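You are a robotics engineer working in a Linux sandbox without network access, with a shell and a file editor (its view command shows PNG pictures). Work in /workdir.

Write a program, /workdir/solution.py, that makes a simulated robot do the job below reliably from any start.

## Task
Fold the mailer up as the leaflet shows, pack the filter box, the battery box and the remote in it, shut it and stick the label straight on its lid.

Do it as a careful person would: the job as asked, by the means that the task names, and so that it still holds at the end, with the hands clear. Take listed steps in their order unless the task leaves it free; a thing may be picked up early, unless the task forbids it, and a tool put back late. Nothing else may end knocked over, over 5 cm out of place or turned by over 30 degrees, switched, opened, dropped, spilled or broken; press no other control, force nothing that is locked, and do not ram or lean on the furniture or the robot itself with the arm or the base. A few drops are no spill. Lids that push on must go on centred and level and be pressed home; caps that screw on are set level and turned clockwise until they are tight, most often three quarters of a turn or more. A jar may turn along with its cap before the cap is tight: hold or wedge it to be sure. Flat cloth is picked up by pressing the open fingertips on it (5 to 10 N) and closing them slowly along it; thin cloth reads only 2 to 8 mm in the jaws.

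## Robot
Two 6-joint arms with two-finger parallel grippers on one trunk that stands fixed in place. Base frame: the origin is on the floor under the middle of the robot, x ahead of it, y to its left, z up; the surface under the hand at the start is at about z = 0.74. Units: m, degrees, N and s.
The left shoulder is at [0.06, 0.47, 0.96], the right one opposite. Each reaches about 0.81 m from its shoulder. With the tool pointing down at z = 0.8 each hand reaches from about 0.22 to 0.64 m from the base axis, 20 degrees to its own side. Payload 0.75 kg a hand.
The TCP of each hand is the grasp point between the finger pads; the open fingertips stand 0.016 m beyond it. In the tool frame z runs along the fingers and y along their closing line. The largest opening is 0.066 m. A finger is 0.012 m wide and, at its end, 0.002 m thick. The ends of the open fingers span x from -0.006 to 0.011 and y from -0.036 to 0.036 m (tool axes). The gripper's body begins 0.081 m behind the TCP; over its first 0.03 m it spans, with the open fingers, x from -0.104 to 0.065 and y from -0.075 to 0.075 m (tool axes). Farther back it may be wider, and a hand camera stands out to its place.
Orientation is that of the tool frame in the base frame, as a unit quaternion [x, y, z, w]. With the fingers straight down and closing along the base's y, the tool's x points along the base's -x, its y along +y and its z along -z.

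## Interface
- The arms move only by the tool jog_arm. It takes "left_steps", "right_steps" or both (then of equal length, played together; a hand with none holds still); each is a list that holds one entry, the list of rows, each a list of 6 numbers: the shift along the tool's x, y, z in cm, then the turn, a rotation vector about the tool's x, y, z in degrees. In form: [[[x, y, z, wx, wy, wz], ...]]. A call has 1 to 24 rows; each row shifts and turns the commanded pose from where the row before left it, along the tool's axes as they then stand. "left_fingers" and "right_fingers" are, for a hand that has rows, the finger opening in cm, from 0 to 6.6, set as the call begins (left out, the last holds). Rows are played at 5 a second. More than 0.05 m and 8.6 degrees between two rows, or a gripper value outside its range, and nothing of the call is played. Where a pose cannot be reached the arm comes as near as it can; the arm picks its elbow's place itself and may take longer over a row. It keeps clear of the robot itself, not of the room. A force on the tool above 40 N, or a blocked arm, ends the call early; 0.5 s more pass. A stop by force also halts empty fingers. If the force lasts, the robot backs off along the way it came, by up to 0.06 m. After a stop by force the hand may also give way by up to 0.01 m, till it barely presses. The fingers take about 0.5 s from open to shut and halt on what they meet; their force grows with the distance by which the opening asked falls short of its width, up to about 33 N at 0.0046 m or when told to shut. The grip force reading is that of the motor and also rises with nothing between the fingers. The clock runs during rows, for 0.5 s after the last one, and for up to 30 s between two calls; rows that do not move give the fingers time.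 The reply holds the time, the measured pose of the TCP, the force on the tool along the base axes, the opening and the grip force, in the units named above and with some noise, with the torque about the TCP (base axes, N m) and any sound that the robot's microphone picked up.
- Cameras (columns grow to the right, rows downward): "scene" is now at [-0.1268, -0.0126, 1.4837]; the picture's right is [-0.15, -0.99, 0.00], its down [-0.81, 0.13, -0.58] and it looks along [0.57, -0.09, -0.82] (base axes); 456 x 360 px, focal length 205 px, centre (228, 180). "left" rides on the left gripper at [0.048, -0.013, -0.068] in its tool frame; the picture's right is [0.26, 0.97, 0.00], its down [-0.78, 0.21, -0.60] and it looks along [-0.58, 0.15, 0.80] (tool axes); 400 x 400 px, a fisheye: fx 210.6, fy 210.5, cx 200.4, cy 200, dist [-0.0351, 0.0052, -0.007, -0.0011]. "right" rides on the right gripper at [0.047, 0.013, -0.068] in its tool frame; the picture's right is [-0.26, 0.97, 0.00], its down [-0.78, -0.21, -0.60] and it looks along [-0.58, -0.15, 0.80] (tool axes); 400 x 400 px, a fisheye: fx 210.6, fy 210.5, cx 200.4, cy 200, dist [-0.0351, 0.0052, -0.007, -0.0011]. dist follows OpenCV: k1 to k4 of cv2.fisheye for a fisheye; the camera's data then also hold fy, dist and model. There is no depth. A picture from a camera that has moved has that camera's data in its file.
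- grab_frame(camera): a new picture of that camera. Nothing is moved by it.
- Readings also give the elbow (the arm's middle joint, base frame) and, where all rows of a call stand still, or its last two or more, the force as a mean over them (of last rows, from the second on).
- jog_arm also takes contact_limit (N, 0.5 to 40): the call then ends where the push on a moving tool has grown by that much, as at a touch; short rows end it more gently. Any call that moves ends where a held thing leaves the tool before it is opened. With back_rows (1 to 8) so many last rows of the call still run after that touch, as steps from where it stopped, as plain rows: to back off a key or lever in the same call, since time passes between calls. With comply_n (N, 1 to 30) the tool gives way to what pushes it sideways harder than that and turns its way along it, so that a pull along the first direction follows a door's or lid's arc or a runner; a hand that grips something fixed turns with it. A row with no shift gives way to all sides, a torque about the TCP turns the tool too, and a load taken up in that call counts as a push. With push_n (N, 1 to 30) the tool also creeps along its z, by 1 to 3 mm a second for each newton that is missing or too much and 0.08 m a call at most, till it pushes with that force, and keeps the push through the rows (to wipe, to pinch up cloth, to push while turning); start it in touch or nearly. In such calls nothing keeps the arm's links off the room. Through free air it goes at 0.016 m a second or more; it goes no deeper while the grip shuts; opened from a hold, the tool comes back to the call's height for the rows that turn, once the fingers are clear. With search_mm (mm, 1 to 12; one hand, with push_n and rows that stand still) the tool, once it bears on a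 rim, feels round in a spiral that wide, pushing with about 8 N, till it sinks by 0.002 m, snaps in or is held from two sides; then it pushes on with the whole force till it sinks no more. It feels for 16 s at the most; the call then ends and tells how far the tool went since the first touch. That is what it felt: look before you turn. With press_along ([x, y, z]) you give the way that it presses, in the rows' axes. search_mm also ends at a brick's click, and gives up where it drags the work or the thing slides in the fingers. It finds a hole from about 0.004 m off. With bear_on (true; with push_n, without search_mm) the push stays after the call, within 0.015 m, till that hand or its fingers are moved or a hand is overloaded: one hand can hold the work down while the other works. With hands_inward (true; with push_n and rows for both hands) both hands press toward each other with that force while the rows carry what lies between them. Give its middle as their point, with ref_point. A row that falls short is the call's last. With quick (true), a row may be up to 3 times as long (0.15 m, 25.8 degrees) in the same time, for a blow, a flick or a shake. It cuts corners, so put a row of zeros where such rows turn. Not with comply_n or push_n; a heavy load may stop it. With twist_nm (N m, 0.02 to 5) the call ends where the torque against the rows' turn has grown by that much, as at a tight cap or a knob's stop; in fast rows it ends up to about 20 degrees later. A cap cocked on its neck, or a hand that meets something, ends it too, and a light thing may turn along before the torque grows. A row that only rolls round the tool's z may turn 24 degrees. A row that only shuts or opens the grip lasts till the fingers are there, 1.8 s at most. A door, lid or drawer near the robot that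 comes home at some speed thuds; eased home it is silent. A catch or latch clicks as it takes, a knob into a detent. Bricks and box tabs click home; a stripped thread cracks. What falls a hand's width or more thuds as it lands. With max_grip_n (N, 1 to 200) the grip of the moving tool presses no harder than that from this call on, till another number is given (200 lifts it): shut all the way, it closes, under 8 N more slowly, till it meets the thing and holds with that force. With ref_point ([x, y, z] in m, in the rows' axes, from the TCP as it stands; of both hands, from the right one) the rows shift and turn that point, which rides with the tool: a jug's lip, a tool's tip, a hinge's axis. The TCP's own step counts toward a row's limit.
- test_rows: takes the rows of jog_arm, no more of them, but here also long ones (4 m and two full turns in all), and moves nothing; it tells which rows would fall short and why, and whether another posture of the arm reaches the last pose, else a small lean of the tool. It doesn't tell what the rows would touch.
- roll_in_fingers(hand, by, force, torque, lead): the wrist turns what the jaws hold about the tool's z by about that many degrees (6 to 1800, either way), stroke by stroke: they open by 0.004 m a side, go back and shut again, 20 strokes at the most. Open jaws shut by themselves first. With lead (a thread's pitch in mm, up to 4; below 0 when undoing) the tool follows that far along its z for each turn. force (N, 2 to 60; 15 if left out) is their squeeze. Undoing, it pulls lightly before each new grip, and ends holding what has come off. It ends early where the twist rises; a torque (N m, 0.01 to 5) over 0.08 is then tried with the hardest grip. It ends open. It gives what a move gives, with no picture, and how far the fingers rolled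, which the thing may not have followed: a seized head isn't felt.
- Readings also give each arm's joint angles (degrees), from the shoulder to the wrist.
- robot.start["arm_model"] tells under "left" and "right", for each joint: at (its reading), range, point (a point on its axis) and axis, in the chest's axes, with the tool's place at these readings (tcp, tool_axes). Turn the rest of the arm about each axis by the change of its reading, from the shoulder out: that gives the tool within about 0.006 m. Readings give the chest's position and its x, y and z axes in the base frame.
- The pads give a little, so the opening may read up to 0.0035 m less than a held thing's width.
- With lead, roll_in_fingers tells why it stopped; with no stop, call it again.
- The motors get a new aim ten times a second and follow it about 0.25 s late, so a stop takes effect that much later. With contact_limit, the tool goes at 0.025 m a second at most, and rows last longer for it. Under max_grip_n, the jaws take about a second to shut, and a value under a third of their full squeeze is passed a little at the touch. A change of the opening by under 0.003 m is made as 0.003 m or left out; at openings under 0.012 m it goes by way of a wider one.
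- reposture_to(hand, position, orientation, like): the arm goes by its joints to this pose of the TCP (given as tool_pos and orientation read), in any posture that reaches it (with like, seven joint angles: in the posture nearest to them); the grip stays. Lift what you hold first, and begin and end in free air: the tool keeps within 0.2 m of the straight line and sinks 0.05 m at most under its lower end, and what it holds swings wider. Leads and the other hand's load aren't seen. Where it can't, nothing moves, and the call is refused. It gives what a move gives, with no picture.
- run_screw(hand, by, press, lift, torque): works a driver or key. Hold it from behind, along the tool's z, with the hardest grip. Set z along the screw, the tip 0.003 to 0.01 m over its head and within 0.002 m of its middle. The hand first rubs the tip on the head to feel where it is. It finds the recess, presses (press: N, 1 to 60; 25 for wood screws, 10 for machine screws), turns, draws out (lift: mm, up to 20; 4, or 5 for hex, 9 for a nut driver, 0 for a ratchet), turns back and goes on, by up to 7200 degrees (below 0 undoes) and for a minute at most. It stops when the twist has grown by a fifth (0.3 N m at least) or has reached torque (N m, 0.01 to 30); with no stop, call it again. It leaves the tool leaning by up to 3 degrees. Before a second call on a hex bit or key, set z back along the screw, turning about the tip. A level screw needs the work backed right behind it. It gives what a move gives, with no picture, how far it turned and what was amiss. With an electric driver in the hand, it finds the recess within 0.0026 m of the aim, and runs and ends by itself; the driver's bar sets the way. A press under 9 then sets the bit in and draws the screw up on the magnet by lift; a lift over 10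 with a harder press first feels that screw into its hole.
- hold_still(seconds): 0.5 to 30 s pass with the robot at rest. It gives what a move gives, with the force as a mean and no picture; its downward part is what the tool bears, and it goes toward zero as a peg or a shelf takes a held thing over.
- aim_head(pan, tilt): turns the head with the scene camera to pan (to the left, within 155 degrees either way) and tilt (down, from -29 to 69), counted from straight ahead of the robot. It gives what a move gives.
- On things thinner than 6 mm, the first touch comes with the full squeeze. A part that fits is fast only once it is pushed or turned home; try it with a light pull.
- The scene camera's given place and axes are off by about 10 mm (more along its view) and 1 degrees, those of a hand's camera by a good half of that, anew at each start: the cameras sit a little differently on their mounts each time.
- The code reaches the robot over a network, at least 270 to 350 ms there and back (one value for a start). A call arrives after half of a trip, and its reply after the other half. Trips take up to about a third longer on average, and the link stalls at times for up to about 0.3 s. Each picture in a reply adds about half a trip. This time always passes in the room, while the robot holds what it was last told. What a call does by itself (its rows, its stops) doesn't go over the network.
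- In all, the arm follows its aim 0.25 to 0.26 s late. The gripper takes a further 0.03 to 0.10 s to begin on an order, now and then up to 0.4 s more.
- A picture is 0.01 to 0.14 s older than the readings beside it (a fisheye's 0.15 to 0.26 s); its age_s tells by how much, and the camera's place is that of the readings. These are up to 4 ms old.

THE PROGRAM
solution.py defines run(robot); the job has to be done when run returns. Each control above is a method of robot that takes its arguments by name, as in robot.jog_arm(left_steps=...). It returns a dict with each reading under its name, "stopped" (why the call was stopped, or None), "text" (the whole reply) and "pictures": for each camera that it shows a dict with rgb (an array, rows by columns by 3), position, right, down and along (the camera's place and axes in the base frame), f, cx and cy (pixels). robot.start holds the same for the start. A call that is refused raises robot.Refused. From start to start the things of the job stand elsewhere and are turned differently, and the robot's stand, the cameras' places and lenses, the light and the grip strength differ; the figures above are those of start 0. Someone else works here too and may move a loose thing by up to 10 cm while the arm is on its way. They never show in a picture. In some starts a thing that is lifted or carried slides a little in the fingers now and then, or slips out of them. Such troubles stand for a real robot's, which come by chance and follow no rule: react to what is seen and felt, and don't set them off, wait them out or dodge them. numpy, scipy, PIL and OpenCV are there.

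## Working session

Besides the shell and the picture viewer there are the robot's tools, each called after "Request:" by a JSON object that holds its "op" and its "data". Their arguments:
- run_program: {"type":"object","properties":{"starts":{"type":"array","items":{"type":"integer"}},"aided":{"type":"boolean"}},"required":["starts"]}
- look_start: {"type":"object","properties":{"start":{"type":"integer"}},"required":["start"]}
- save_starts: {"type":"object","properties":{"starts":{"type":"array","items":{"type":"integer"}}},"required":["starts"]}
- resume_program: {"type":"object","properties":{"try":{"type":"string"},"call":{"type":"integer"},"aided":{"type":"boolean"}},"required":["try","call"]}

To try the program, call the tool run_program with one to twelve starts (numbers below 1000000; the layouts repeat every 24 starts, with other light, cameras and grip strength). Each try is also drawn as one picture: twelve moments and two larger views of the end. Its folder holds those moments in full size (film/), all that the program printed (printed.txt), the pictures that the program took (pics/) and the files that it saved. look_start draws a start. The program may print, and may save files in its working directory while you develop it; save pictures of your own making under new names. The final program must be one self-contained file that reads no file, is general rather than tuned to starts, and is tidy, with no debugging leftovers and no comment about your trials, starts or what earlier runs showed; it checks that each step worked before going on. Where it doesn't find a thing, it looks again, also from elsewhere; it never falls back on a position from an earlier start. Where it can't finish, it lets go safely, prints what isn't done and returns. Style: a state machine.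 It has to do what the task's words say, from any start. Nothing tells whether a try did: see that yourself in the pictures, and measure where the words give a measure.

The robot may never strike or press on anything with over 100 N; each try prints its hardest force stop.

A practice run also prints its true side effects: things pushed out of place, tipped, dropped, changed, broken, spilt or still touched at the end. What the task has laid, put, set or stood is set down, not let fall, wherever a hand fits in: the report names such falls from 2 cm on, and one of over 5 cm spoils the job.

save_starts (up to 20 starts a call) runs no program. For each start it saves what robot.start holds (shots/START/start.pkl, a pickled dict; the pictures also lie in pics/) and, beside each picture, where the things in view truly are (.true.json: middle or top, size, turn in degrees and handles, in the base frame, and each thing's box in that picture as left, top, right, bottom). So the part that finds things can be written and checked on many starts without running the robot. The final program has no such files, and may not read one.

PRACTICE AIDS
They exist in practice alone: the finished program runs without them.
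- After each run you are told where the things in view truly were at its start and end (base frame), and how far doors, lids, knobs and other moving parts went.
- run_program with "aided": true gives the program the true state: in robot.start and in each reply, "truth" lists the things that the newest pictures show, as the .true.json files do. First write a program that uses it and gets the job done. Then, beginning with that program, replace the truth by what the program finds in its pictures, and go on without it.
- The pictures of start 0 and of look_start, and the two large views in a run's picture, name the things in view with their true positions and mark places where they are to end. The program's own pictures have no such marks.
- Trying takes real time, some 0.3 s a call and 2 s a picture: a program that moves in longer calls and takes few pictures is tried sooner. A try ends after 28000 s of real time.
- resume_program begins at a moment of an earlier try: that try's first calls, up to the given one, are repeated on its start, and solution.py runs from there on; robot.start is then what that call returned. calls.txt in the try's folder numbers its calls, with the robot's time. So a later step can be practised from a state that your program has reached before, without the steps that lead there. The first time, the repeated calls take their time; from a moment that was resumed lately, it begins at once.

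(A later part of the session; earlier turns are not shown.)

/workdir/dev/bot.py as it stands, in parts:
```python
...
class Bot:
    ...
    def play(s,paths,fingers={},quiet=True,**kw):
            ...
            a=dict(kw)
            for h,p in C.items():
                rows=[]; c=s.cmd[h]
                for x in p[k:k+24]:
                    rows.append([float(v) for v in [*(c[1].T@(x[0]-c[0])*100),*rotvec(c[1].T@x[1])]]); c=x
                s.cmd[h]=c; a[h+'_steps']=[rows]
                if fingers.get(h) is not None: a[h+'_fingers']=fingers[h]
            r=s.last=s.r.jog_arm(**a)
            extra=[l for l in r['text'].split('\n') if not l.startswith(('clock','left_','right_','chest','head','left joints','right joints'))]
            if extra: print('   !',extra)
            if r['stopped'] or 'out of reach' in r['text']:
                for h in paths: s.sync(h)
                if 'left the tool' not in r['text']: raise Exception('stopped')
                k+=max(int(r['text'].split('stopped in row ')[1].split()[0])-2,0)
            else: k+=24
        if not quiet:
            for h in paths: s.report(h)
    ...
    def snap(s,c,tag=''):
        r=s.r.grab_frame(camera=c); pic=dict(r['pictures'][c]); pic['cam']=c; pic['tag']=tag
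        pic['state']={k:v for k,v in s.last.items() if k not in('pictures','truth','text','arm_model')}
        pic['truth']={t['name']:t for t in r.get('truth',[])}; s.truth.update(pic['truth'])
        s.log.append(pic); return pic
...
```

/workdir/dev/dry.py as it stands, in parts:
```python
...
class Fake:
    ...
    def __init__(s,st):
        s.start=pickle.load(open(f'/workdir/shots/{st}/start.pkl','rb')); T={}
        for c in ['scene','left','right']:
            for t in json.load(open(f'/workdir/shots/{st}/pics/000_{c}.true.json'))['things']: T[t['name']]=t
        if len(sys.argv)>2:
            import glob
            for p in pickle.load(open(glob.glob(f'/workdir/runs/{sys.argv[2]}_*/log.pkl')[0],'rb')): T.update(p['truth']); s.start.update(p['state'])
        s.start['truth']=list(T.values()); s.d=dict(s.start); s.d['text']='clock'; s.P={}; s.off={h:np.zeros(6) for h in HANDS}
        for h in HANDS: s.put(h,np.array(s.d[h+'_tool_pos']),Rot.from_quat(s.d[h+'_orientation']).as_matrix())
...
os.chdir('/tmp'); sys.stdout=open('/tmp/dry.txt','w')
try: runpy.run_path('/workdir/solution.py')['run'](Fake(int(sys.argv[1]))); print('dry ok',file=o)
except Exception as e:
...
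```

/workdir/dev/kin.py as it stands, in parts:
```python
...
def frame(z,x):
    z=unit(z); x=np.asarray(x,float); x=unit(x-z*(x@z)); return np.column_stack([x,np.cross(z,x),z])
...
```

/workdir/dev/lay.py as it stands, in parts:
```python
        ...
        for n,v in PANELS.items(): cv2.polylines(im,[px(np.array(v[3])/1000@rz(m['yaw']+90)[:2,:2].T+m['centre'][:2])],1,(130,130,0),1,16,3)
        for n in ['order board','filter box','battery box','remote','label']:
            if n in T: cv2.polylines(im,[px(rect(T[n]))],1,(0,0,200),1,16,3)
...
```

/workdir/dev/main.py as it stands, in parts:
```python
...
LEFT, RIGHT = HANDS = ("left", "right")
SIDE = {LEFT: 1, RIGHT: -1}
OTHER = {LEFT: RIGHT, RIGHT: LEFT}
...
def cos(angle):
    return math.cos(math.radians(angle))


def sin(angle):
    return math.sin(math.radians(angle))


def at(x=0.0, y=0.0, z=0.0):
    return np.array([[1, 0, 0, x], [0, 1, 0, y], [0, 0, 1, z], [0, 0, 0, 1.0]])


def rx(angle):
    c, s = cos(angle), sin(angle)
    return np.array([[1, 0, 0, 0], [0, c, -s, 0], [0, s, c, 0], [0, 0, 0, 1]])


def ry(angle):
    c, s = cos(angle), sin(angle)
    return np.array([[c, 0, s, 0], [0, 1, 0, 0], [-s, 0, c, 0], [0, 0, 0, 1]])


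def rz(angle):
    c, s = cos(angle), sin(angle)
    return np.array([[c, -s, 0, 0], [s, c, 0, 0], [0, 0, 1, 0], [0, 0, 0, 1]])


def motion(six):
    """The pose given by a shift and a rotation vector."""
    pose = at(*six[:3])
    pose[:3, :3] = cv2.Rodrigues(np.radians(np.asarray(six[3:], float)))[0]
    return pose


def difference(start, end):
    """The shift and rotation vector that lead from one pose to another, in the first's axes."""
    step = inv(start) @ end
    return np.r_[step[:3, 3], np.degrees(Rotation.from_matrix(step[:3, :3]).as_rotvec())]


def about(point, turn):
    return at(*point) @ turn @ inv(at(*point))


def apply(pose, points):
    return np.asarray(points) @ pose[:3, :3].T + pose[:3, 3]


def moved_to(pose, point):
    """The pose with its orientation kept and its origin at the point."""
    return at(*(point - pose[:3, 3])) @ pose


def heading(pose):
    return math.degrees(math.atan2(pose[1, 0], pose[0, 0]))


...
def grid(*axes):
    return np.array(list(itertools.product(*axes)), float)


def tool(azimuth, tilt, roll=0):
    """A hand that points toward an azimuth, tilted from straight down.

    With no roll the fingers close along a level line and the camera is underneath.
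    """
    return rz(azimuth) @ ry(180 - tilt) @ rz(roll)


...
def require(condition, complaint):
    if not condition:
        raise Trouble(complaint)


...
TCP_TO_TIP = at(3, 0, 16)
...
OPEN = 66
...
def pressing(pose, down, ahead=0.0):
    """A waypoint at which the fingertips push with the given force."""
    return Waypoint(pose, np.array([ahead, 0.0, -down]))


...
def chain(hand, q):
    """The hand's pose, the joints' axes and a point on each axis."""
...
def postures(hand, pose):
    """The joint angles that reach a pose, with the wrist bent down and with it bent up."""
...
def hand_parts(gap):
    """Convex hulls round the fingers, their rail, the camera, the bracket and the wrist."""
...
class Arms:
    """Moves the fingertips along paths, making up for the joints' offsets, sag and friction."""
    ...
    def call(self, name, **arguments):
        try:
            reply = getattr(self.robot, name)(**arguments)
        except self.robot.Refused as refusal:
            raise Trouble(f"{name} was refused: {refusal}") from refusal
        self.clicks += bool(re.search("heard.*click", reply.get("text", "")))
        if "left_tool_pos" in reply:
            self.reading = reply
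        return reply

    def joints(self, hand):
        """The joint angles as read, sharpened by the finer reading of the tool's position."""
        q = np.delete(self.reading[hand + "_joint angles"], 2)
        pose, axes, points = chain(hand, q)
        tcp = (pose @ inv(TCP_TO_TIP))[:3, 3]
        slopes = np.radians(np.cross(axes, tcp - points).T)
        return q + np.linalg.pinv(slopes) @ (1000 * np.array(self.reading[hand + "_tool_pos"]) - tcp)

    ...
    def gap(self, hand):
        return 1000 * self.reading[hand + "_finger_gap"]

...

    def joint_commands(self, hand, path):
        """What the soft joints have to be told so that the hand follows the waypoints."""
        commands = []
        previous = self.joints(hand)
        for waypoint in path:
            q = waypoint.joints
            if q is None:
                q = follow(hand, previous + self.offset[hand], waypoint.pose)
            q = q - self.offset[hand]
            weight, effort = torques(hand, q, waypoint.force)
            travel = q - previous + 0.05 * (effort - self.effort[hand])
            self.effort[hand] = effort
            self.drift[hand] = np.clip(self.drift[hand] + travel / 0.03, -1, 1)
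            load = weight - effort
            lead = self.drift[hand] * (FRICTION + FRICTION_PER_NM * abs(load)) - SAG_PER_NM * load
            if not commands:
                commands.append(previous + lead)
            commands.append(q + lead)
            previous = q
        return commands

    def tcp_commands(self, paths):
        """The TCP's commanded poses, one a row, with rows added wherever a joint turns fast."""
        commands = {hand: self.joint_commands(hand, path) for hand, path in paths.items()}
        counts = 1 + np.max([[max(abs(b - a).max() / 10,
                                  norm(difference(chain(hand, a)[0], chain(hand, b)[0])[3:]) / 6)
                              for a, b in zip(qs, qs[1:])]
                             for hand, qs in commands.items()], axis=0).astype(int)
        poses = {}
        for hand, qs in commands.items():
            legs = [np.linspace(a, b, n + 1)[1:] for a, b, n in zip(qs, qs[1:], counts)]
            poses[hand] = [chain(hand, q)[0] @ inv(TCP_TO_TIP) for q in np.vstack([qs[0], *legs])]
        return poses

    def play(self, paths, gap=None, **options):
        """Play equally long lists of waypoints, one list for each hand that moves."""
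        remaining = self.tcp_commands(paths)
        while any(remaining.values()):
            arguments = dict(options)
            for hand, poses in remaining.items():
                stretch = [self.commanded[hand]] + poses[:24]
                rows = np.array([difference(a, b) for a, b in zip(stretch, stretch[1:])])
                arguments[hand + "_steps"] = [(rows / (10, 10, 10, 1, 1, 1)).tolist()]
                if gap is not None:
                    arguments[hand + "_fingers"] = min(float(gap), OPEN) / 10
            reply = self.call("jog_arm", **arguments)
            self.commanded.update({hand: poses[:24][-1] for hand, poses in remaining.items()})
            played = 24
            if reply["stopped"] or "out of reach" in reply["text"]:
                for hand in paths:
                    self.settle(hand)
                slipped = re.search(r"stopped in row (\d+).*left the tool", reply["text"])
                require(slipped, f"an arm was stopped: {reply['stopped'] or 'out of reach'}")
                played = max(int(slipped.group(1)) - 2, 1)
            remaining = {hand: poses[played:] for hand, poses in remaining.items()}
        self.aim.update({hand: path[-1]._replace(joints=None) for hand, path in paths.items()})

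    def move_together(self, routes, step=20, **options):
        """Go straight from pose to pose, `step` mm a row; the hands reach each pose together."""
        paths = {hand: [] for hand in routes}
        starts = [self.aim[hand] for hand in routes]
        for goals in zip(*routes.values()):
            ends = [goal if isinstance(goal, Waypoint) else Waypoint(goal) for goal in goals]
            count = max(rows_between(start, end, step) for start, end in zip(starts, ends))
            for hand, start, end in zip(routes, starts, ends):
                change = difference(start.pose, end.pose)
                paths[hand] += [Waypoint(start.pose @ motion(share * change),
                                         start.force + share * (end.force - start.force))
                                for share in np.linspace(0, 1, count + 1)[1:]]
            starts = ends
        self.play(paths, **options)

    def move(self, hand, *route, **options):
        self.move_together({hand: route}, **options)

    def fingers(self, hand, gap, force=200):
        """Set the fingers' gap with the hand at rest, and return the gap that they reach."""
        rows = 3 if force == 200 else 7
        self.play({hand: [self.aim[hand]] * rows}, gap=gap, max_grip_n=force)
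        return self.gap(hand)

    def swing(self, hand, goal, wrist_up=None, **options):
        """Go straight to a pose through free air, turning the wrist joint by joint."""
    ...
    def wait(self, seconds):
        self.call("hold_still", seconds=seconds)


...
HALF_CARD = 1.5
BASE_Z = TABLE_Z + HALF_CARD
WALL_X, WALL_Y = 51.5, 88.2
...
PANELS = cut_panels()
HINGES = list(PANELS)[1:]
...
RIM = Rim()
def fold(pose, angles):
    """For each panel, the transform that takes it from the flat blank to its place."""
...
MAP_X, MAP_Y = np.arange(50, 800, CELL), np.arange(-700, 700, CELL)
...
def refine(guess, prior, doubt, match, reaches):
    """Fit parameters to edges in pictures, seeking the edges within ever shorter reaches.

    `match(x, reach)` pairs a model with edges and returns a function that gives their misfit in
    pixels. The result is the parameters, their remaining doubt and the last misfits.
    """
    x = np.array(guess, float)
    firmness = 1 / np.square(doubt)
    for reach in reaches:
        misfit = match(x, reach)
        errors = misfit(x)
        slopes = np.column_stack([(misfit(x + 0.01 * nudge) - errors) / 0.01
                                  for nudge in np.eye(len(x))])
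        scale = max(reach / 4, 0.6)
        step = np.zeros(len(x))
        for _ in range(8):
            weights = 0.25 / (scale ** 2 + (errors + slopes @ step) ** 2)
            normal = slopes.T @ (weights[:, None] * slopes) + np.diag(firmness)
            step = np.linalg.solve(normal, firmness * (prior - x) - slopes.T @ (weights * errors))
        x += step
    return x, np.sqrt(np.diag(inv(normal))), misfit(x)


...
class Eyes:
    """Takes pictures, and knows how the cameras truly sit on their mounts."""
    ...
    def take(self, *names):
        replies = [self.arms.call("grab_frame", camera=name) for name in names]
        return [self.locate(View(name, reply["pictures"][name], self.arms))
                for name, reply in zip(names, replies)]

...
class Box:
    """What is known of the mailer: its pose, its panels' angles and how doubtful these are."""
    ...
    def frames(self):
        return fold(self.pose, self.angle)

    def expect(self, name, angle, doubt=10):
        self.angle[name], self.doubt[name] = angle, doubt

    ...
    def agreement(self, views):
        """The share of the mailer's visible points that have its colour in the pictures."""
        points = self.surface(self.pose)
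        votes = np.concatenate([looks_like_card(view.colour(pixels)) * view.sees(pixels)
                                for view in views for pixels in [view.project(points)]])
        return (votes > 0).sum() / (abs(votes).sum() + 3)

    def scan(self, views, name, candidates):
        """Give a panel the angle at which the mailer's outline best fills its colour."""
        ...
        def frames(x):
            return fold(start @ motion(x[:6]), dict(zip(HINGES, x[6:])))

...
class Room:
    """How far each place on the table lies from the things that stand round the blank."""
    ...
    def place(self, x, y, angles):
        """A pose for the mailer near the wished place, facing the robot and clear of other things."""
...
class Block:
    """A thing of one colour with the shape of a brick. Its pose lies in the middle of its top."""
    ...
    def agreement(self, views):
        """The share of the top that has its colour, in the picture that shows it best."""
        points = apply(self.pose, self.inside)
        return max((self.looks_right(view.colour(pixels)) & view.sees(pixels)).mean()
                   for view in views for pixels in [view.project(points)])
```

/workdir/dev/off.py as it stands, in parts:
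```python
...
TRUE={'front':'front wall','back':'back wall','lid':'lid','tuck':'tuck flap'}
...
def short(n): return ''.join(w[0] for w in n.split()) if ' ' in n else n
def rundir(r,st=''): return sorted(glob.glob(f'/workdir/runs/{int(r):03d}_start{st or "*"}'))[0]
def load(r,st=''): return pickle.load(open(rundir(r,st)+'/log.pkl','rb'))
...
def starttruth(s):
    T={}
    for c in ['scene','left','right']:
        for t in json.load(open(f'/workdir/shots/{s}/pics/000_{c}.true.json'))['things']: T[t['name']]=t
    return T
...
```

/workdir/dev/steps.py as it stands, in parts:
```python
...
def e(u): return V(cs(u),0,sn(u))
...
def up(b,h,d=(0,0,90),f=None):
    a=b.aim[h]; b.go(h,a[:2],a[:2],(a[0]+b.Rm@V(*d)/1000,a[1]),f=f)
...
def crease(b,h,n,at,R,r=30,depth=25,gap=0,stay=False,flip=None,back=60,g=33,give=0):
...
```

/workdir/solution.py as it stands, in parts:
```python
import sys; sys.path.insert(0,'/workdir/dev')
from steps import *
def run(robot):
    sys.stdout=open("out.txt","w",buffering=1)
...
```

View /workdir/viz/a.png

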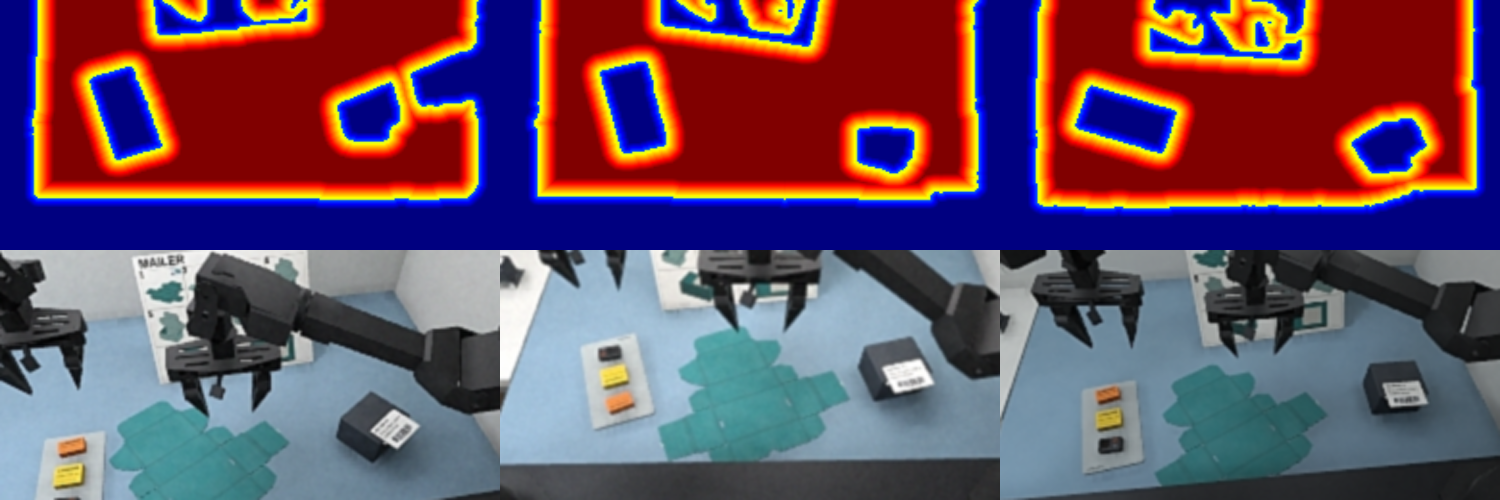

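```bash
cd /workdir; cat > src/6_bench.py <<'E'
# ---------------------------------------------------------------------------------------------
# Working on the mailer
# ---------------------------------------------------------------------------------------------

def grip_on(panel, hand):
    """The pose, on the flat blank, of a hand that holds the front wall or the lid."""
    s = SIDE[hand]
    if panel == "front":
        return at(-87, 35 * s) @ ry(-90) @ tool(-90 * s, 24, 180)
    return at(174, 48 * s) @ ry(90) @ tool(-90 * s, 75)


class Bench:
    """The moves that the steps share. They take poses in the mailer's frame."""

    def __init__(self, robot):
        self.arms = Arms(robot)
        self.eyes = Eyes(self.arms)
        self.box = Box()
        self.room = None
        self.way_out = dict.fromkeys(HANDS, 0)

    def placed(self, route):
        return [waypoint._replace(pose=self.box.pose @ waypoint.pose)
                if isinstance(waypoint, Waypoint) else self.box.pose @ waypoint for waypoint in route]

    def trace(self, hand, *route, step=10, **options):
        self.arms.move(hand, *self.placed(route), step=step, **options)

    def trace_together(self, routes, step=10):
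        self.arms.move_together({hand: self.placed(route) for hand, route in routes.items()}, step)

    def aim(self, hand):
        return inv(self.box.pose) @ self.arms.aim[hand].pose

    def home(self, hand):
        """A point beside the mailer where a hand can turn freely."""
        return np.array([340, np.clip(self.box.pose[1, 3], -50, 30) + 220 * SIDE[hand], 930])

    def look(self, *unsure):
        """Look where the mailer is now. Unsure panels may be far off their expected angles."""
        views = self.eyes.take(*Eyes.CAMERAS)
        for name in unsure:
            self.box.scan(views, name, self.box.angle[name] + np.arange(-90, 41, 6))
        self.box.fit(views)
        require(self.box.agreement(views) > 0.78, "the mailer is not where it was")
        return views

    def approach(self, hand, target, distance, gap, wrist_up=None):
        """Come to a pose along the fingers, taking a last look on the way."""
        near = target @ at(z=-distance)
        self.arms.swing(hand, moved_to(self.box.pose @ target, self.home(hand)), wrist_up, gap=gap)
        self.trace(hand, near, step=25)
        self.look()
        self.way_out[hand] = distance
        self.trace(hand, near, target)

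    def withdraw(self, hand, gap=None):
        """Let go, back off along the fingers and go home."""
        here = self.arms.aim[hand].pose
        self.arms.move(hand, here, here, here @ at(z=-self.way_out[hand]), step=12, gap=gap,
                       max_grip_n=200)
        self.way_out[hand] = 0
        self.arms.move(hand, moved_to(here, self.home(hand)), step=25)

    def watch(self, hand):
        """From home, turn the hand's camera to the mailer."""
        self.arms.swing(hand, at(*self.home(hand)) @ tool(-70 * SIDE[hand], 20), gap=OPEN)

    def pinch(self, hand, name):
        require(1 < self.arms.fingers(hand, 0) < 8, f"the {hand} hand missed the {name}")

    def press(self, hand, target, force, distance=40):
        """Hold the mailer down with the shut fingers."""
        self.approach(hand, at(z=10) @ target, distance, 0)
        self.trace(hand, target, pressing(target, force), step=4)

    def hold(self, hand, panel):
        """Take the mailer by the front wall or by the lid, and set that side upright."""
        def grip():
            return fold(np.eye(4), self.box.angle)[panel] @ grip_on(panel, hand)

        self.approach(hand, grip(), *((70, 45) if panel == "front" else (95, 40)))
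        self.pinch(hand, panel)
        wall = "front" if panel == "front" else "back"
        self.box.expect(wall, 91, 2)
        self.trace(hand, grip(), step=4)
        self.look()

    def slide(self, hand, pose):
        """Slide the held mailer to another place."""
        grip = self.aim(hand)
        self.trace(hand, at(z=4) @ grip)
        self.box.pose = pose
        self.trace(hand, at(z=4) @ grip, grip)
        self.look()

    def tip_up(self, holder, lift, roll):
        """Lift the held mailer, its far side most. Returns the holder's pose that sets it down."""
        grip = self.aim(holder)
        tilt = at(z=lift) @ about((*grip[:2, 3], 0), rx(-roll * SIDE[holder]))
        self.trace(holder, tilt @ grip)
        return grip

    def sweep(self, hand, name, place, turn, radius, depth, gap, give=0, distance=40, squeeze=0):
        """Fold a flap of a held wall right over with one finger, and pinch its crease.

        Returns the route along which the opened fingers leave the crease.
        """
        panel = PANELS[name]

        def beside_hinge(out, up):
            point = panel.hinge + abs(panel.outward[[1, 0, 2]]) * place + panel.outward * out + (0, 0, up)
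            return at(*apply(fold(np.eye(4), self.box.angle)[panel.parent], point)) @ turn

        def pushing(angle):
            return beside_hinge(radius * cos(angle) + 5 * sin(angle),
                                radius * sin(angle) - 6 * cos(angle) - gap / 2 - 1
                                + give * np.clip(angle / 20, 0, 1))

        start = min(int(self.box.angle[name]), 0) - 25
        self.approach(hand, pushing(start), distance, gap)
        self.trace(hand, *map(pushing, np.linspace(start, 90, 12)))
        self.trace(hand, beside_hinge(-depth, 4), step=6)
        self.trace(hand, *[beside_hinge(-depth, 1 + squeeze / 2)] * 4, gap=squeeze)
        self.arms.wait(4)
        return [beside_hinge(-depth, 4)] * 2 + [beside_hinge(25, 4)]


E
cat > src/7_job.py <<'E'
class Job(Bench):
    """The steps of the job."""

    def calibrate(self):
        """Look at the flat blank from many sides, to learn the arms and the cameras."""
        views = self.eyes.take(*Eyes.CAMERAS)
        for hand in HANDS:
            self.watch(hand)
        views += self.eyes.take(*Eyes.CAMERAS)
        for hand, s in SIDE.items():
            for x, y, z, azimuth, tilt, roll in (
                    (380, 150, 880, 0, 18, 90), (430, 110, 860, -90, 70, 0), (400, 60, 830, -90, 45, 0),
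                    (380, 50, 830, -90, 40, -90), (360, 30, 840, -90, 24, -180),
                    (380, 70, 830, 0, -15, -90)):
                self.arms.swing(hand, at(x, s * y - 20, z) @ tool(s * azimuth, tilt, s * roll))
                views += self.eyes.take(hand)
            self.watch(hand)
        self.box.search(views)
        self.eyes.calibrate(views, self.box)
        self.room = Room(views, self.box)

    def square_blank(self):
        """Drag the blank with a finger of each hand until it lies square before the robot."""
        goal = self.room.place(400, -20, {})
        spots = grid(range(-90, 200, 15), range(-60, 61, 15))
        spots = np.vstack([spots, grid((-25, 0, 25), (-120, -105, 105, 120))])
        spots = np.column_stack([spots, np.full(len(spots), 2)])
        touch = {}
        for hand, s in SIDE.items():
            cost = sum(norm(apply(pose, spots) - (390, pose[1, 3] + 120 * s, BASE_Z), axis=1) ** 2
                       for pose in (self.box.pose, goal))
            touch[hand] = (at(*spots[cost.argmin()]) @ rz(-heading(self.box.pose) / 2)
                           @ tool(-70 * s, 20, -90 * s))
            self.arms.swing(hand, self.box.pose @ at(z=70) @ touch[hand], gap=OPEN)
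        self.look()
        above = {hand: [at(z=70) @ touch[hand]] for hand in HANDS}
        for hand in HANDS:
            self.trace(hand, *above[hand], at(z=10) @ touch[hand], gap=0)
            self.way_out[hand] = 70
        down = {hand: [pressing(touch[hand], 6)] for hand in HANDS}
        self.trace_together({hand: [touch[hand]] + down[hand] for hand in HANDS}, step=4)
        self.box.pose = goal
        self.trace_together(down, step=5)
        self.trace_together({hand: [touch[hand]] + above[hand] for hand in HANDS})
        for hand in HANDS:
            self.way_out[hand] = 0
            self.watch(hand)
        self.look()

    def lift_front_wall(self):
        """Crack the front crease: one fingertip stands on the base, the other lifts the edge."""
        y = np.clip(-90 - self.box.pose[1, 3], -72, -35)
        presser = at(-20, y + 135, 2.5) @ tool(-90, 45, -90)

        def at_edge(shift, z, tilt):
            return at(-115 + shift, y, z) @ tool(0, tilt, 90) @ at(y=33)

        def pivoted(angle, z=HALF_CARD):
            return at(-49, y, z) @ tool(0, 2.3 - angle, 90) @ at(y=-33)

        self.approach(LEFT, at(z=25) @ presser, 30, 0)
        self.approach(RIGHT, at_edge(-6, 6, 6), 30, 64)
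        self.trace(RIGHT, at_edge(-6, -1.5, 6), pressing(at_edge(-6, -1.5, 6), 3),
                   pressing(at_edge(3, -1.5, 6), 3, 1), step=2)
        self.box.pose = self.box.pose @ at(2)
        self.trace(RIGHT, pressing(pivoted(0), 3), pressing(pivoted(0), 18))
        require(self.arms.fingers(RIGHT, 0, force=11) > 55, "the fingers missed the front edge")
        self.trace(RIGHT, *[pressing(pivoted(angle), 18) for angle in range(3, 46, 3)])
        self.trace(LEFT, at(z=5) @ presser, presser, pressing(presser, 8), step=4)
        self.trace(RIGHT, pivoted(45), pivoted(45, 20), pivoted(10, 60), gap=OPEN, max_grip_n=200)
        self.trace(LEFT, presser, at(z=40) @ presser)
        self.box.expect("front", 18)
        self.look("front")
        for hand in HANDS:
            self.withdraw(hand)

    def fold_front_wall(self):
        """Push the lifted front wall up and far over, so that it springs back to upright."""
        presser = at(32, -35, 2.5) @ tool(-90, 45, -90)

        def behind(angle, radius, offset):
            return at(*apply(at(-WALL_X, -45) @ ry(angle), (-radius, 0, -offset))) @ tool(78, 40, 90)

        def over(angle):
            return behind(angle, 45, 2.5 + 4 * sin(angle))

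        self.press(LEFT, presser, 14, 60)
        self.approach(RIGHT, at(-124, -45, 30) @ tool(78, 40, 90), 60, 0)
        self.trace(RIGHT, at(-122, -45, 4) @ tool(78, 40, 90))
        angles = range(17, 96, 6)
        self.trace_together({
            LEFT: [pressing(presser, 14, -3) for _ in angles],
            RIGHT: [pressing(at(-3, 0, -15) @ behind(angle, 62, 0), 0, 5 * cos(angle))
                    for angle in angles]}, step=5)
        self.trace(RIGHT, *map(over, range(100, 171, 10)), step=6)
        self.arms.wait(8)
        self.trace(RIGHT, *map(over, range(170, 49, -10)), at(-100, -60, 100) @ tool(78, 40, 90))
        for hand in HANDS:
            self.withdraw(hand)
            self.watch(hand)
        self.box.expect("front", 84)
        self.look("front")

    def fold_back_wall(self):
        """Take the back wall by its left ear and turn it far over, so that it stays upright."""
        turn = tool(-115, 90, -90)

        def on_ear(angle):
            angles = {"back": angle, "left back ear": np.interp(angle, (0, 65, 115, 141), (45, 0, 0, -25))}
            return fold(np.eye(4), angles)["left back ear"] @ at(88, 100) @ turn

        def scooping(y):
            return at(88, y, 38) @ rx(45) @ turn

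        self.hold(RIGHT, "front")
        self.slide(RIGHT, self.room.place(365, 0, self.box.angle) @ rz(5))
        down = self.tip_up(RIGHT, 24, 6)
        self.arms.swing(LEFT, moved_to(self.box.pose @ scooping(0), self.home(LEFT)), True, gap=OPEN)
        self.trace(LEFT, scooping(165) @ at(z=-30), step=25)
        self.way_out[LEFT] = 70
        self.trace(LEFT, scooping(165), scooping(96))
        self.pinch(LEFT, "back ear")
        self.trace_together({LEFT: [on_ear(10)], RIGHT: [down]})
        self.trace(LEFT, *map(on_ear, range(15, 91, 5)))
        self.withdraw(RIGHT, 30)
        self.watch(RIGHT)
        self.trace(LEFT, *map(on_ear, range(96, 145, 4)))
        self.arms.wait(8)
        self.trace(LEFT, *map(on_ear, range(136, 83, -4)))
        self.withdraw(LEFT, 30)
        self.watch(LEFT)
        self.box.expect("front", 86, 4)
        self.box.expect("back", 80)
        self.box.expect("left back ear", 15)
        self.look("back")

    def fold_ear(self, side, wall):
        name, s = f"{side} {wall} ear", SIDE[side]
        if wall == "front":
            out = self.sweep(side, name, -72, tool(-90 * s, 48), 30, 20, 33, distance=60)
        else:
            out = self.sweep(side, name, 78, tool(-90 * s, 62), 30, 13, 33)
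        self.trace(side, *out, gap=33)
        self.withdraw(side)
        self.box.expect(name, 100)
        self.look(name)

    def raise_side(self, side):
        """Get a finger under a side of the blank, raise its outer wall and bend the rest inward."""
        s, holder = SIDE[side], OTHER[side]
        turn = tool(-72 * s, 46)

        def finger(y, z):
            return at(-20, s * y, z) @ turn

        def raising(angle):
            return finger(WALL_Y + 112 * cos(angle) + 3 * sin(angle), 112 * sin(angle) - 3 * cos(angle))

        def bending(angle):
            return finger(WALL_Y - 49 * sin(angle) + 3 * cos(angle), 63 + 49 * cos(angle) + 3 * sin(angle))

        self.approach(side, finger(240, 90), 30, 0)
        down = self.tip_up(holder, 35, 12)
        self.trace(side, finger(230, 62), finger(198, 62))
        self.trace_together({side: [raising(34)] * 2, holder: [down, pressing(down, 8)]})
        self.trace(side, *map(raising, range(40, 91, 5)), *map(bending, range(10, 101, 10)))
        self.arms.wait(4)
        self.way_out[side] = 70
        self.withdraw(side)
        self.trace(holder, down)
        for name, angle in (("outer", 50), ("top", 55), ("inner", 3)):
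            self.box.expect(f"{side} {name}", angle)
        self.look(f"{side} outer")

    def roll_side(self, side):
        """Roll the inner wall down over the ears, and pinch it to the outer wall till it clicks."""
        s = SIDE[side]

        def inner_finger(y, z, gap=OPEN):
            return at(0, s * (y + gap / 2), z) @ tool(0, 18, 180)

        self.approach(side, inner_finger(125, 110), 50, OPEN)
        clicks = self.arms.clicks
        self.trace(side, *[inner_finger(y, z) for y, z in ((110, 105), (70, 100), (50, 85), (40, 78), (38, 65))])
        for angle in range(10, 91, 10):
            radius = np.interp(angle, (0, 30, 90), (43, 42, 53))
            y = 81.4 - radius * cos(angle) - HALF_CARD * sin(angle)
            gap = np.interp(angle, (30, 60, 90), (102, 96, 90.2)) - y
            self.trace(side, inner_finger(y, 63 - radius * sin(angle) + 2 * cos(angle), gap), gap=gap)
        self.arms.fingers(side, 0)
        self.arms.wait(1)
        self.way_out[side] = 80
        self.withdraw(side, 30)
        require(self.arms.clicks > clicks, f"the {side} wall did not click home")
        for name, angle in (("outer", 90), ("top", 81), ("inner", 99), ("front ear", 90), ("back ear", 90)):
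            self.box.expect(f"{side} {name}", angle, 1)
        self.look()

    def fold_side(self, side):
        holder = OTHER[side]
        self.hold(holder, "front")
        self.slide(holder, self.room.place(365, 20 * SIDE[side], self.box.angle))
        self.fold_ear(side, "front")
        self.withdraw(holder, 30)
        self.box.expect("front", 88, 3)
        self.hold(holder, "lid")
        self.fold_ear(side, "back")
        self.raise_side(side)
        self.slide(holder, self.room.place(365, 20 * SIDE[side], self.box.angle))
        self.roll_side(side)
        self.withdraw(holder, 30)


E
cat > dev/rec.py <<'E'
"""recording wrapper for practice runs"""
from off import *
import sys,traceback,copy,os
LOG=[]; TRUTH={}; SHOWN={}; N=[0]; MARK={}; ST={}
def where(): return '/'.join(f.name for f in traceback.extract_stack() if f.filename.endswith('main.py') and f.name not in('run','look','work'))
def hook():
    call=Arms.call
    def c(s,name,**k):
        N[0]+=1
        r=call(s,name,**k); TRUTH.update({t['name']:t for t in r.get('truth',[])})
        if name=='grab_frame':
            p=dict(r['pictures'][k['camera']],cam=k['camera'],state={a:b for a,b in s.reading.items() if a not in('pictures','truth','text','arm_model')},truth=dict(TRUTH),tag=where(),n=N[0]); LOG.append(p)
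            x=[l for l in r['text'].split('\n') if 'heard' in l]
        else: x=[l for l in r['text'].split('\n') if not l.startswith(('clock','left_','right_','chest','head','left joints','right joints')) and (name=='jog_arm' or 'heard' in l)]
        if x: print('   !',where(),' '.join(x)[:170])
        return r
    Arms.call=c
    fit=Box.fit
    def f(b,views,**k):
        before=copy.deepcopy(b.__dict__); fit(b,views,**k); LOG[-1].update(before=before,box=copy.deepcopy(b.__dict__)); m=TRUTH.get('mailer'); o=''
        if m:
            o=f" e({b.pose[0,3]-1000*m['centre'][0]:.0f},{b.pose[1,3]-1000*m['centre'][1]:.0f},{heading(b.pose)-m['yaw']-90:.0f})"+(f" tilt{m['tilt']}" if m['tilt'] else '')
            for n in HINGES:
                t=TRUTH.get('mailer '+TRUE[n],{}).get('now',0); old=SHOWN.get(n,(0,0))
                if abs(t-old[0])>2.5 or abs(b.angle[n]-old[1])>5: o+=f' {short(n)}={t:.0f}'+(f'[{b.angle[n]:.0f}]' if abs(t-b.angle[n])>3 else ''); SHOWN[n]=(t,b.angle[n])
        print(f"{len(LOG)-1} {where()} ({b.pose[0,3]:.0f},{b.pose[1,3]:.0f},{heading(b.pose):.0f}) a{100*b.agreement(views):.0f}"+o)
    Box.fit=f
def mark(j,name):
    r=j.arms.robot; j.arms.robot=None; MARK[N[0]]=pickle.dumps((j.__dict__,TRUTH)); j.arms.robot=r; print(f"== {name} call {N[0]} t{j.arms.reading['clock']:.0f}")
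def session(robot,body,resume=None):
    if type(robot).__name__=='Fake': return body(robot.job(Job(robot)))
    sys.stdout=open('out.txt','w',buffering=1); hook()
    if resume:
        j=Job.__new__(Job); d,T=pickle.loads(pickle.load(open(rundir(*resume[:2])+'/marks.pkl','rb'))[resume[2]]); j.__dict__=d; TRUTH.update(T); j.arms.robot=robot; N[0]=resume[2]; j.arms.reading=robot.start
    else: j=Job(robot)
    try: body(j)
    except Exception as e:
        print('EXC',[f'{f.name}:{f.lineno}' for f in traceback.extract_tb(e.__traceback__)][2:],repr(e)); j.box.fit(j.eyes.take(*Eyes.CAMERAS))
    finally:
        mark(j,'end'); pickle.dump(LOG,open('log.pkl','wb')); pickle.dump(MARK,open('marks.pkl','wb')); pickle.dump((j.arms.offset,j.eyes.mount),open('cal.pkl','wb'))
def steps(j,*names):
    for n in names:
        n=n.split(); mark(j,' '.join(n)); getattr(j,n[0])(*n[1:])
E
cat > dev/mr <<'E'
#!/bin/bash
# mr [run,start,call] < body
/workdir/dev/build
{ cat <<F
import sys; sys.path.insert(0,'/workdir/dev')
from rec import *
def run(robot): session(robot,body,${1:+(}${1:-None}${1:+)})
def body(j):
F
sed 's/^/    /'; } > /workdir/solution.py
E
chmod +x dev/mr
cat > dev/dry2.py <<'E'
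"""dry run of solution.py over layouts: reach and collisions, perception stubbed"""
import sys; sys.path.insert(0,'/workdir/dev')
from off import *
import rec,runpy,traceback,collections
rec.mark=lambda *a:None
@lru_cache(None)
def hpts(g):
    out=[]
    for H in hand_parts(g):
        V=H.points; E={tuple(sorted((s[i],s[i-1]))) for s in H.simplices for i in range(3)}
        out.append(np.vstack([np.linspace(V[a],V[b],int(norm(V[a]-V[b])/25)+2) for a,b in E]))
    return np.vstack(out),np.repeat(range(6),[len(o) for o in out])
PN=['f+','f-','rail','cam','brk','wrist']
def hdist(g,Y):
    d=np.array([(Y@H.equations[:,:3].T+H.equations[:,3]).max(1) for H in hand_parts(g)]); i,k=np.unravel_index(d.argmin(),d.shape); return d[i,k],i,k
def tp(t,dz=0): return at(*(1000*np.array(t['centre'])+(0,0,dz)))@rz(t['yaw'])
W=collections.defaultdict(dict)
class Fake:
    Refused=RuntimeError
    def __init__(s,st):
        s.st=st; s.start=pickle.load(open(f'/workdir/shots/{st}/start.pkl','rb')); s.T=T=starttruth(st); s.d=dict(s.start,text='',stopped=None); s.P={}; s.j=None
        s.feeder=tp(T['label'],-38)@at(y=48); s.board=moved_to(tp(T.get('order board') or T['filter box']),np.r_[tp(T.get('order board') or T['filter box'])[:2,3],744])
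    def job(s,j):
        s.j=j; main.Eyes.take=lambda *a:[]; main.Eyes.calibrate=lambda *a:None; Box.fit=Box.scan=lambda *a,**k:None; Box.agreement=lambda *a:1
        def search(b,v): b.pose=moved_to(tp(s.T['mailer'])@rz(90),np.r_[tp(s.T['mailer'])[:2,3],BASE_Z])
        Box.search=search
        def room(r,*a):
            X=grid(MAP_X,MAP_Y,[745]); r.distance=np.minimum(*[(abs(apply(inv(P),X))[:,:2]-h).max(1) for P,h in((s.feeder,(60,59)),(s.board,(70,130)))]).reshape(len(MAP_X),-1).astype(np.float32)+2.5
        Room.__init__=room
        def bs(b,v):
            t=s.T.get(b.name,s.T['filter box']); b.pose=tp(t,b.size[2]/2)
        Block.search=bs; Block.fit=lambda *a,**k:True; main.require=lambda *a:None
        return j
    def q(s,h): return np.delete(s.d[h+'_joint angles'],2)
    def put(s,h,P):
        s.P[h]=P; q=min(postures(h,P@TCP_TO_TIP),key=lambda q:abs(q-s.q(h)).sum()); s.d[h+'_tool_pos']=list(P[:3,3]/1000); s.d[h+'_joint angles']=list(np.insert(q,2,0))
    def reposture_to(s,hand,position,orientation,like):
        s.d[hand+'_joint angles']=like; s.put(hand,motion(np.r_[1000*np.array(position),np.degrees(Rotation.from_quat(orientation).as_rotvec())])); return dict(s.d)
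    def note(s,k,v,info=''):
        w=W[(s.at,k)]
        if s.st not in w or v<w[s.st][0]: w[s.st]=(round(v),info)
    def jog_arm(s,**k):
        s.at='/'.join(f'{f.name}:{f.lineno}' for f in traceback.extract_stack() if f.filename.endswith('main.py') and f.name not in('run','play','move','move_together','trace','trace_together','swing','work'))
        M=[h for h in HANDS if h+'_steps' in k]; n=len(k[M[0]+'_steps'][0]); b=s.j.box; X=RIM.placed(b.frames(),RIM.points,True); up=np.flatnonzero(X[:,2]>748)
        for i in range(n):
            for h in M:
                if h+'_fingers' in k: s.d[h+'_finger_gap']=k[h+'_fingers']/100
                r=np.array(k[h+'_steps'][0][i]); assert norm(r[:3])<5 and norm(r[3:])<8.6,r
                q0=s.q(h); s.put(h,s.P[h]@motion(r*(10,10,10,1,1,1))); q=s.q(h)
                if q[2]<40: s.note(h[0]+'-elbow',q[2]-40)
                if abs(q[4])<10: s.note(h[0]+'-sing',abs(q[4])-10)
                if abs(q-q0).max()>25: s.note(h[0]+'-jump',-abs(q-q0).max())
                if i%2 and i<n-1: continue
                P=s.P[h]@TCP_TO_TIP; g=round(1000*s.d[h+'_finger_gap']); Y,part=hpts(g); Y=apply(P,Y); o=OTHER[h]
                for name,d in (('table',Y[:,2]-740+99*(part<2)),('plate',np.maximum(Y[:,0]-185,Y[:,2]-833)),('feeder',(abs(apply(inv(s.feeder),Y)+(0,12,0))-(60,71,38)).max(1)),('items',(abs(apply(inv(s.board),Y))-(35,110,21)).max(1))):
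                    if d.min()<5: s.note(f'{h[0]}-{name}',d.min(),PN[part[d.argmin()]])
                d,a,c=hdist(round(1000*s.d[o+'_finger_gap']),apply(inv(s.P[o]@TCP_TO_TIP),Y))
                if d<8: s.note('hands',d,f'{h[0]}.{PN[part[c]]}/{PN[a]}')
                if len(up) and CARD:
                    d,a,c=hdist(g,apply(inv(P),X[up]))
                    if d<3: s.note(h[0]+'-card',d,PN[a]+'/'+short(list(PANELS)[RIM.panel[up[c]]]))
        return dict(s.d)
    def hold_still(s,**k): return dict(s.d)
    aim_head=hold_still
fol=main.follow
def follow2(h,a,g):
    q=fol(h,a,g); d=difference(chain(h,q)[0],g)
    if norm(d[3:])>3: F.at='/'.join(f'{f.name}:{f.lineno}' for f in traceback.extract_stack() if f.filename.endswith('main.py') and f.name not in('run','play','move','move_together','trace','trace_together','swing','work','tcp_commands','joint_commands','<dictcomp>')); F.note(h[0]+'-turned',-norm(d[3:]),str(q.round()))
    return q
main.follow=follow2
CARD='c' in sys.argv[2:]
for st in eval(sys.argv[1]):
    F=Fake(st)
    try: runpy.run_path('/workdir/solution.py')['run'](F)
    except Exception as e: print(st,[f'{f.name}:{f.lineno}' for f in traceback.extract_tb(e.__traceback__)][4:],repr(e))
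for (a,k),w in W.items():
    s=min(w,key=w.get); print(a,k,*w[s],f'@{s}',list(w) if len(w)<6 else f'x{len(w)}')
E
dev/mr <<'E'
steps(j,'calibrate','square_blank','lift_front_wall','fold_front_wall','fold_back_wall','fold_side left','fold_side right')
E
time python dev/dry2.py '[2]'
```

```text
calibrate:1128/watch:1059/call:239 r-elbow -13  @2 [2]
fold_side:1327/fold_ear:1262/sweep:1113/approach:1044/call:239 r-feeder -33 cam @2 [2]
fold_side:1327/fold_ear:1262/sweep:1113/approach:1047/call:239 r-feeder -33 cam @2 [2]
fold_side:1327/fold_ear:1262/sweep:1114/call:239 r-feeder -22 cam @2 [2]
fold_side:1327/fold_ear:1262/sweep:1115/call:239 r-feeder 3 wrist @2 [2]
fold_side:1327/fold_ear:1263/call:239 r-feeder -16 cam @2 [2]
fold_side:1327/fold_ear:1264/withdraw:1052/call:239 r-feeder -22 cam @2 [2]
fold_side:1327/fold_ear:1264/withdraw:1055/call:239 r-feeder -12 cam @2 [2]
fold_side:1328/raise_side:1284/call:239 r-feeder 4 f- @2 [2]
real	0m3.111s
user	0m3.132s
sys	0m0.088s
```

```bash
cd /workdir; sed -i 's/self.room.place(365, 20 \* SIDE\[side\], self.box.angle)/self.room.place(365, 30 - 40 * SIDE[side], self.box.angle)/' src/7_job.py; dev/build; time python dev/dry2.py 'range(24)'
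```

```text
fold_back_wall:1241 l-turned -13 [  35.   60.   63. -112.  -59.  168.] @8 x16
fold_back_wall:1242/pinch:1062/fingers:355 l-turned -13 [  35.   60.   63. -112.  -59.  168.] @8 x16
calibrate:1128/watch:1059/call:239 r-elbow -13  @2 [2]
fold_back_wall:1238 l-turned -4 [  22.   16.  108. -124.  -73.  168.] @6 x6
fold_back_wall:1239 l-turned -7 [  27.   52.   73. -120.  -67.  168.] @8 [6, 8, 13, 17]
fold_back_wall:1243 l-turned -9 [  36.   61.   62. -114.  -59.  168.] @8 x8
fold_front_wall:1207/press:1066/approach:1047 l-turned -19 [57. 67. 50. 40. 13. 29.] @8 [8]
fold_front_wall:1207/press:1066/approach:1047/call:239 l-elbow -1  @8 [8]
fold_front_wall:1207/press:1067 l-turned -24 [58. 67. 54. 59.  5. 11.] @8 [8]
fold_front_wall:1207/press:1067/call:239 l-sing -6  @8 [8]
fold_front_wall:1207/press:1067/call:239 l-table -4 rail @8 [8]
fold_front_wall:1211 l-turned -17 [56. 67. 51. 44. 15. 25.] @8 [8]
fold_front_wall:1211/call:239 l-table 1 rail @8 [8]
fold_front_wall:1219/withdraw:1052 l-turned -28 [60. 67. 56. 43. -2. 27.] @8 [8]
fold_front_wall:1219/withdraw:1052/call:239 l-table -19 rail @8 [8]
fold_front_wall:1219/withdraw:1052/call:239 l-sing -9  @8 [8]
fold_front_wall:1219/withdraw:1055 l-turned -11 [  48.   55.   68. -106.  -31.  168.] @8 [8]
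fold_back_wall:1244/call:239 l-items -2 rail @21 [8, 11, 12, 18, 21]
fold_side:1328/raise_side:1286/call:239 l-sing 0  @8 [8]
fold_side:1328/raise_side:1289/withdraw:1052/call:239 l-sing 0  @8 [8]
square_blank:1161/call:239 r-feeder 2 rail @14 [11, 14]
square_blank:1163/call:239 r-feeder 2 rail @11 [11]
square_blank:1161/call:239 r-sing 0  @12 [12]
square_blank:1158/call:239 r-feeder 2 rail @14 [14]
fold_back_wall:1241/call:239 l-items 4 f+ @18 [18]
fold_side:1327/fold_ear:1262/sweep:1113/approach:1047/call:239 l-items 3 cam @21 [18, 21]
fold_side:1327/fold_ear:1262/sweep:1114/call:239 l-items 2 cam @21 [21]
real	1m2.257s
user	1m2.130s
sys	0m0.244s
```

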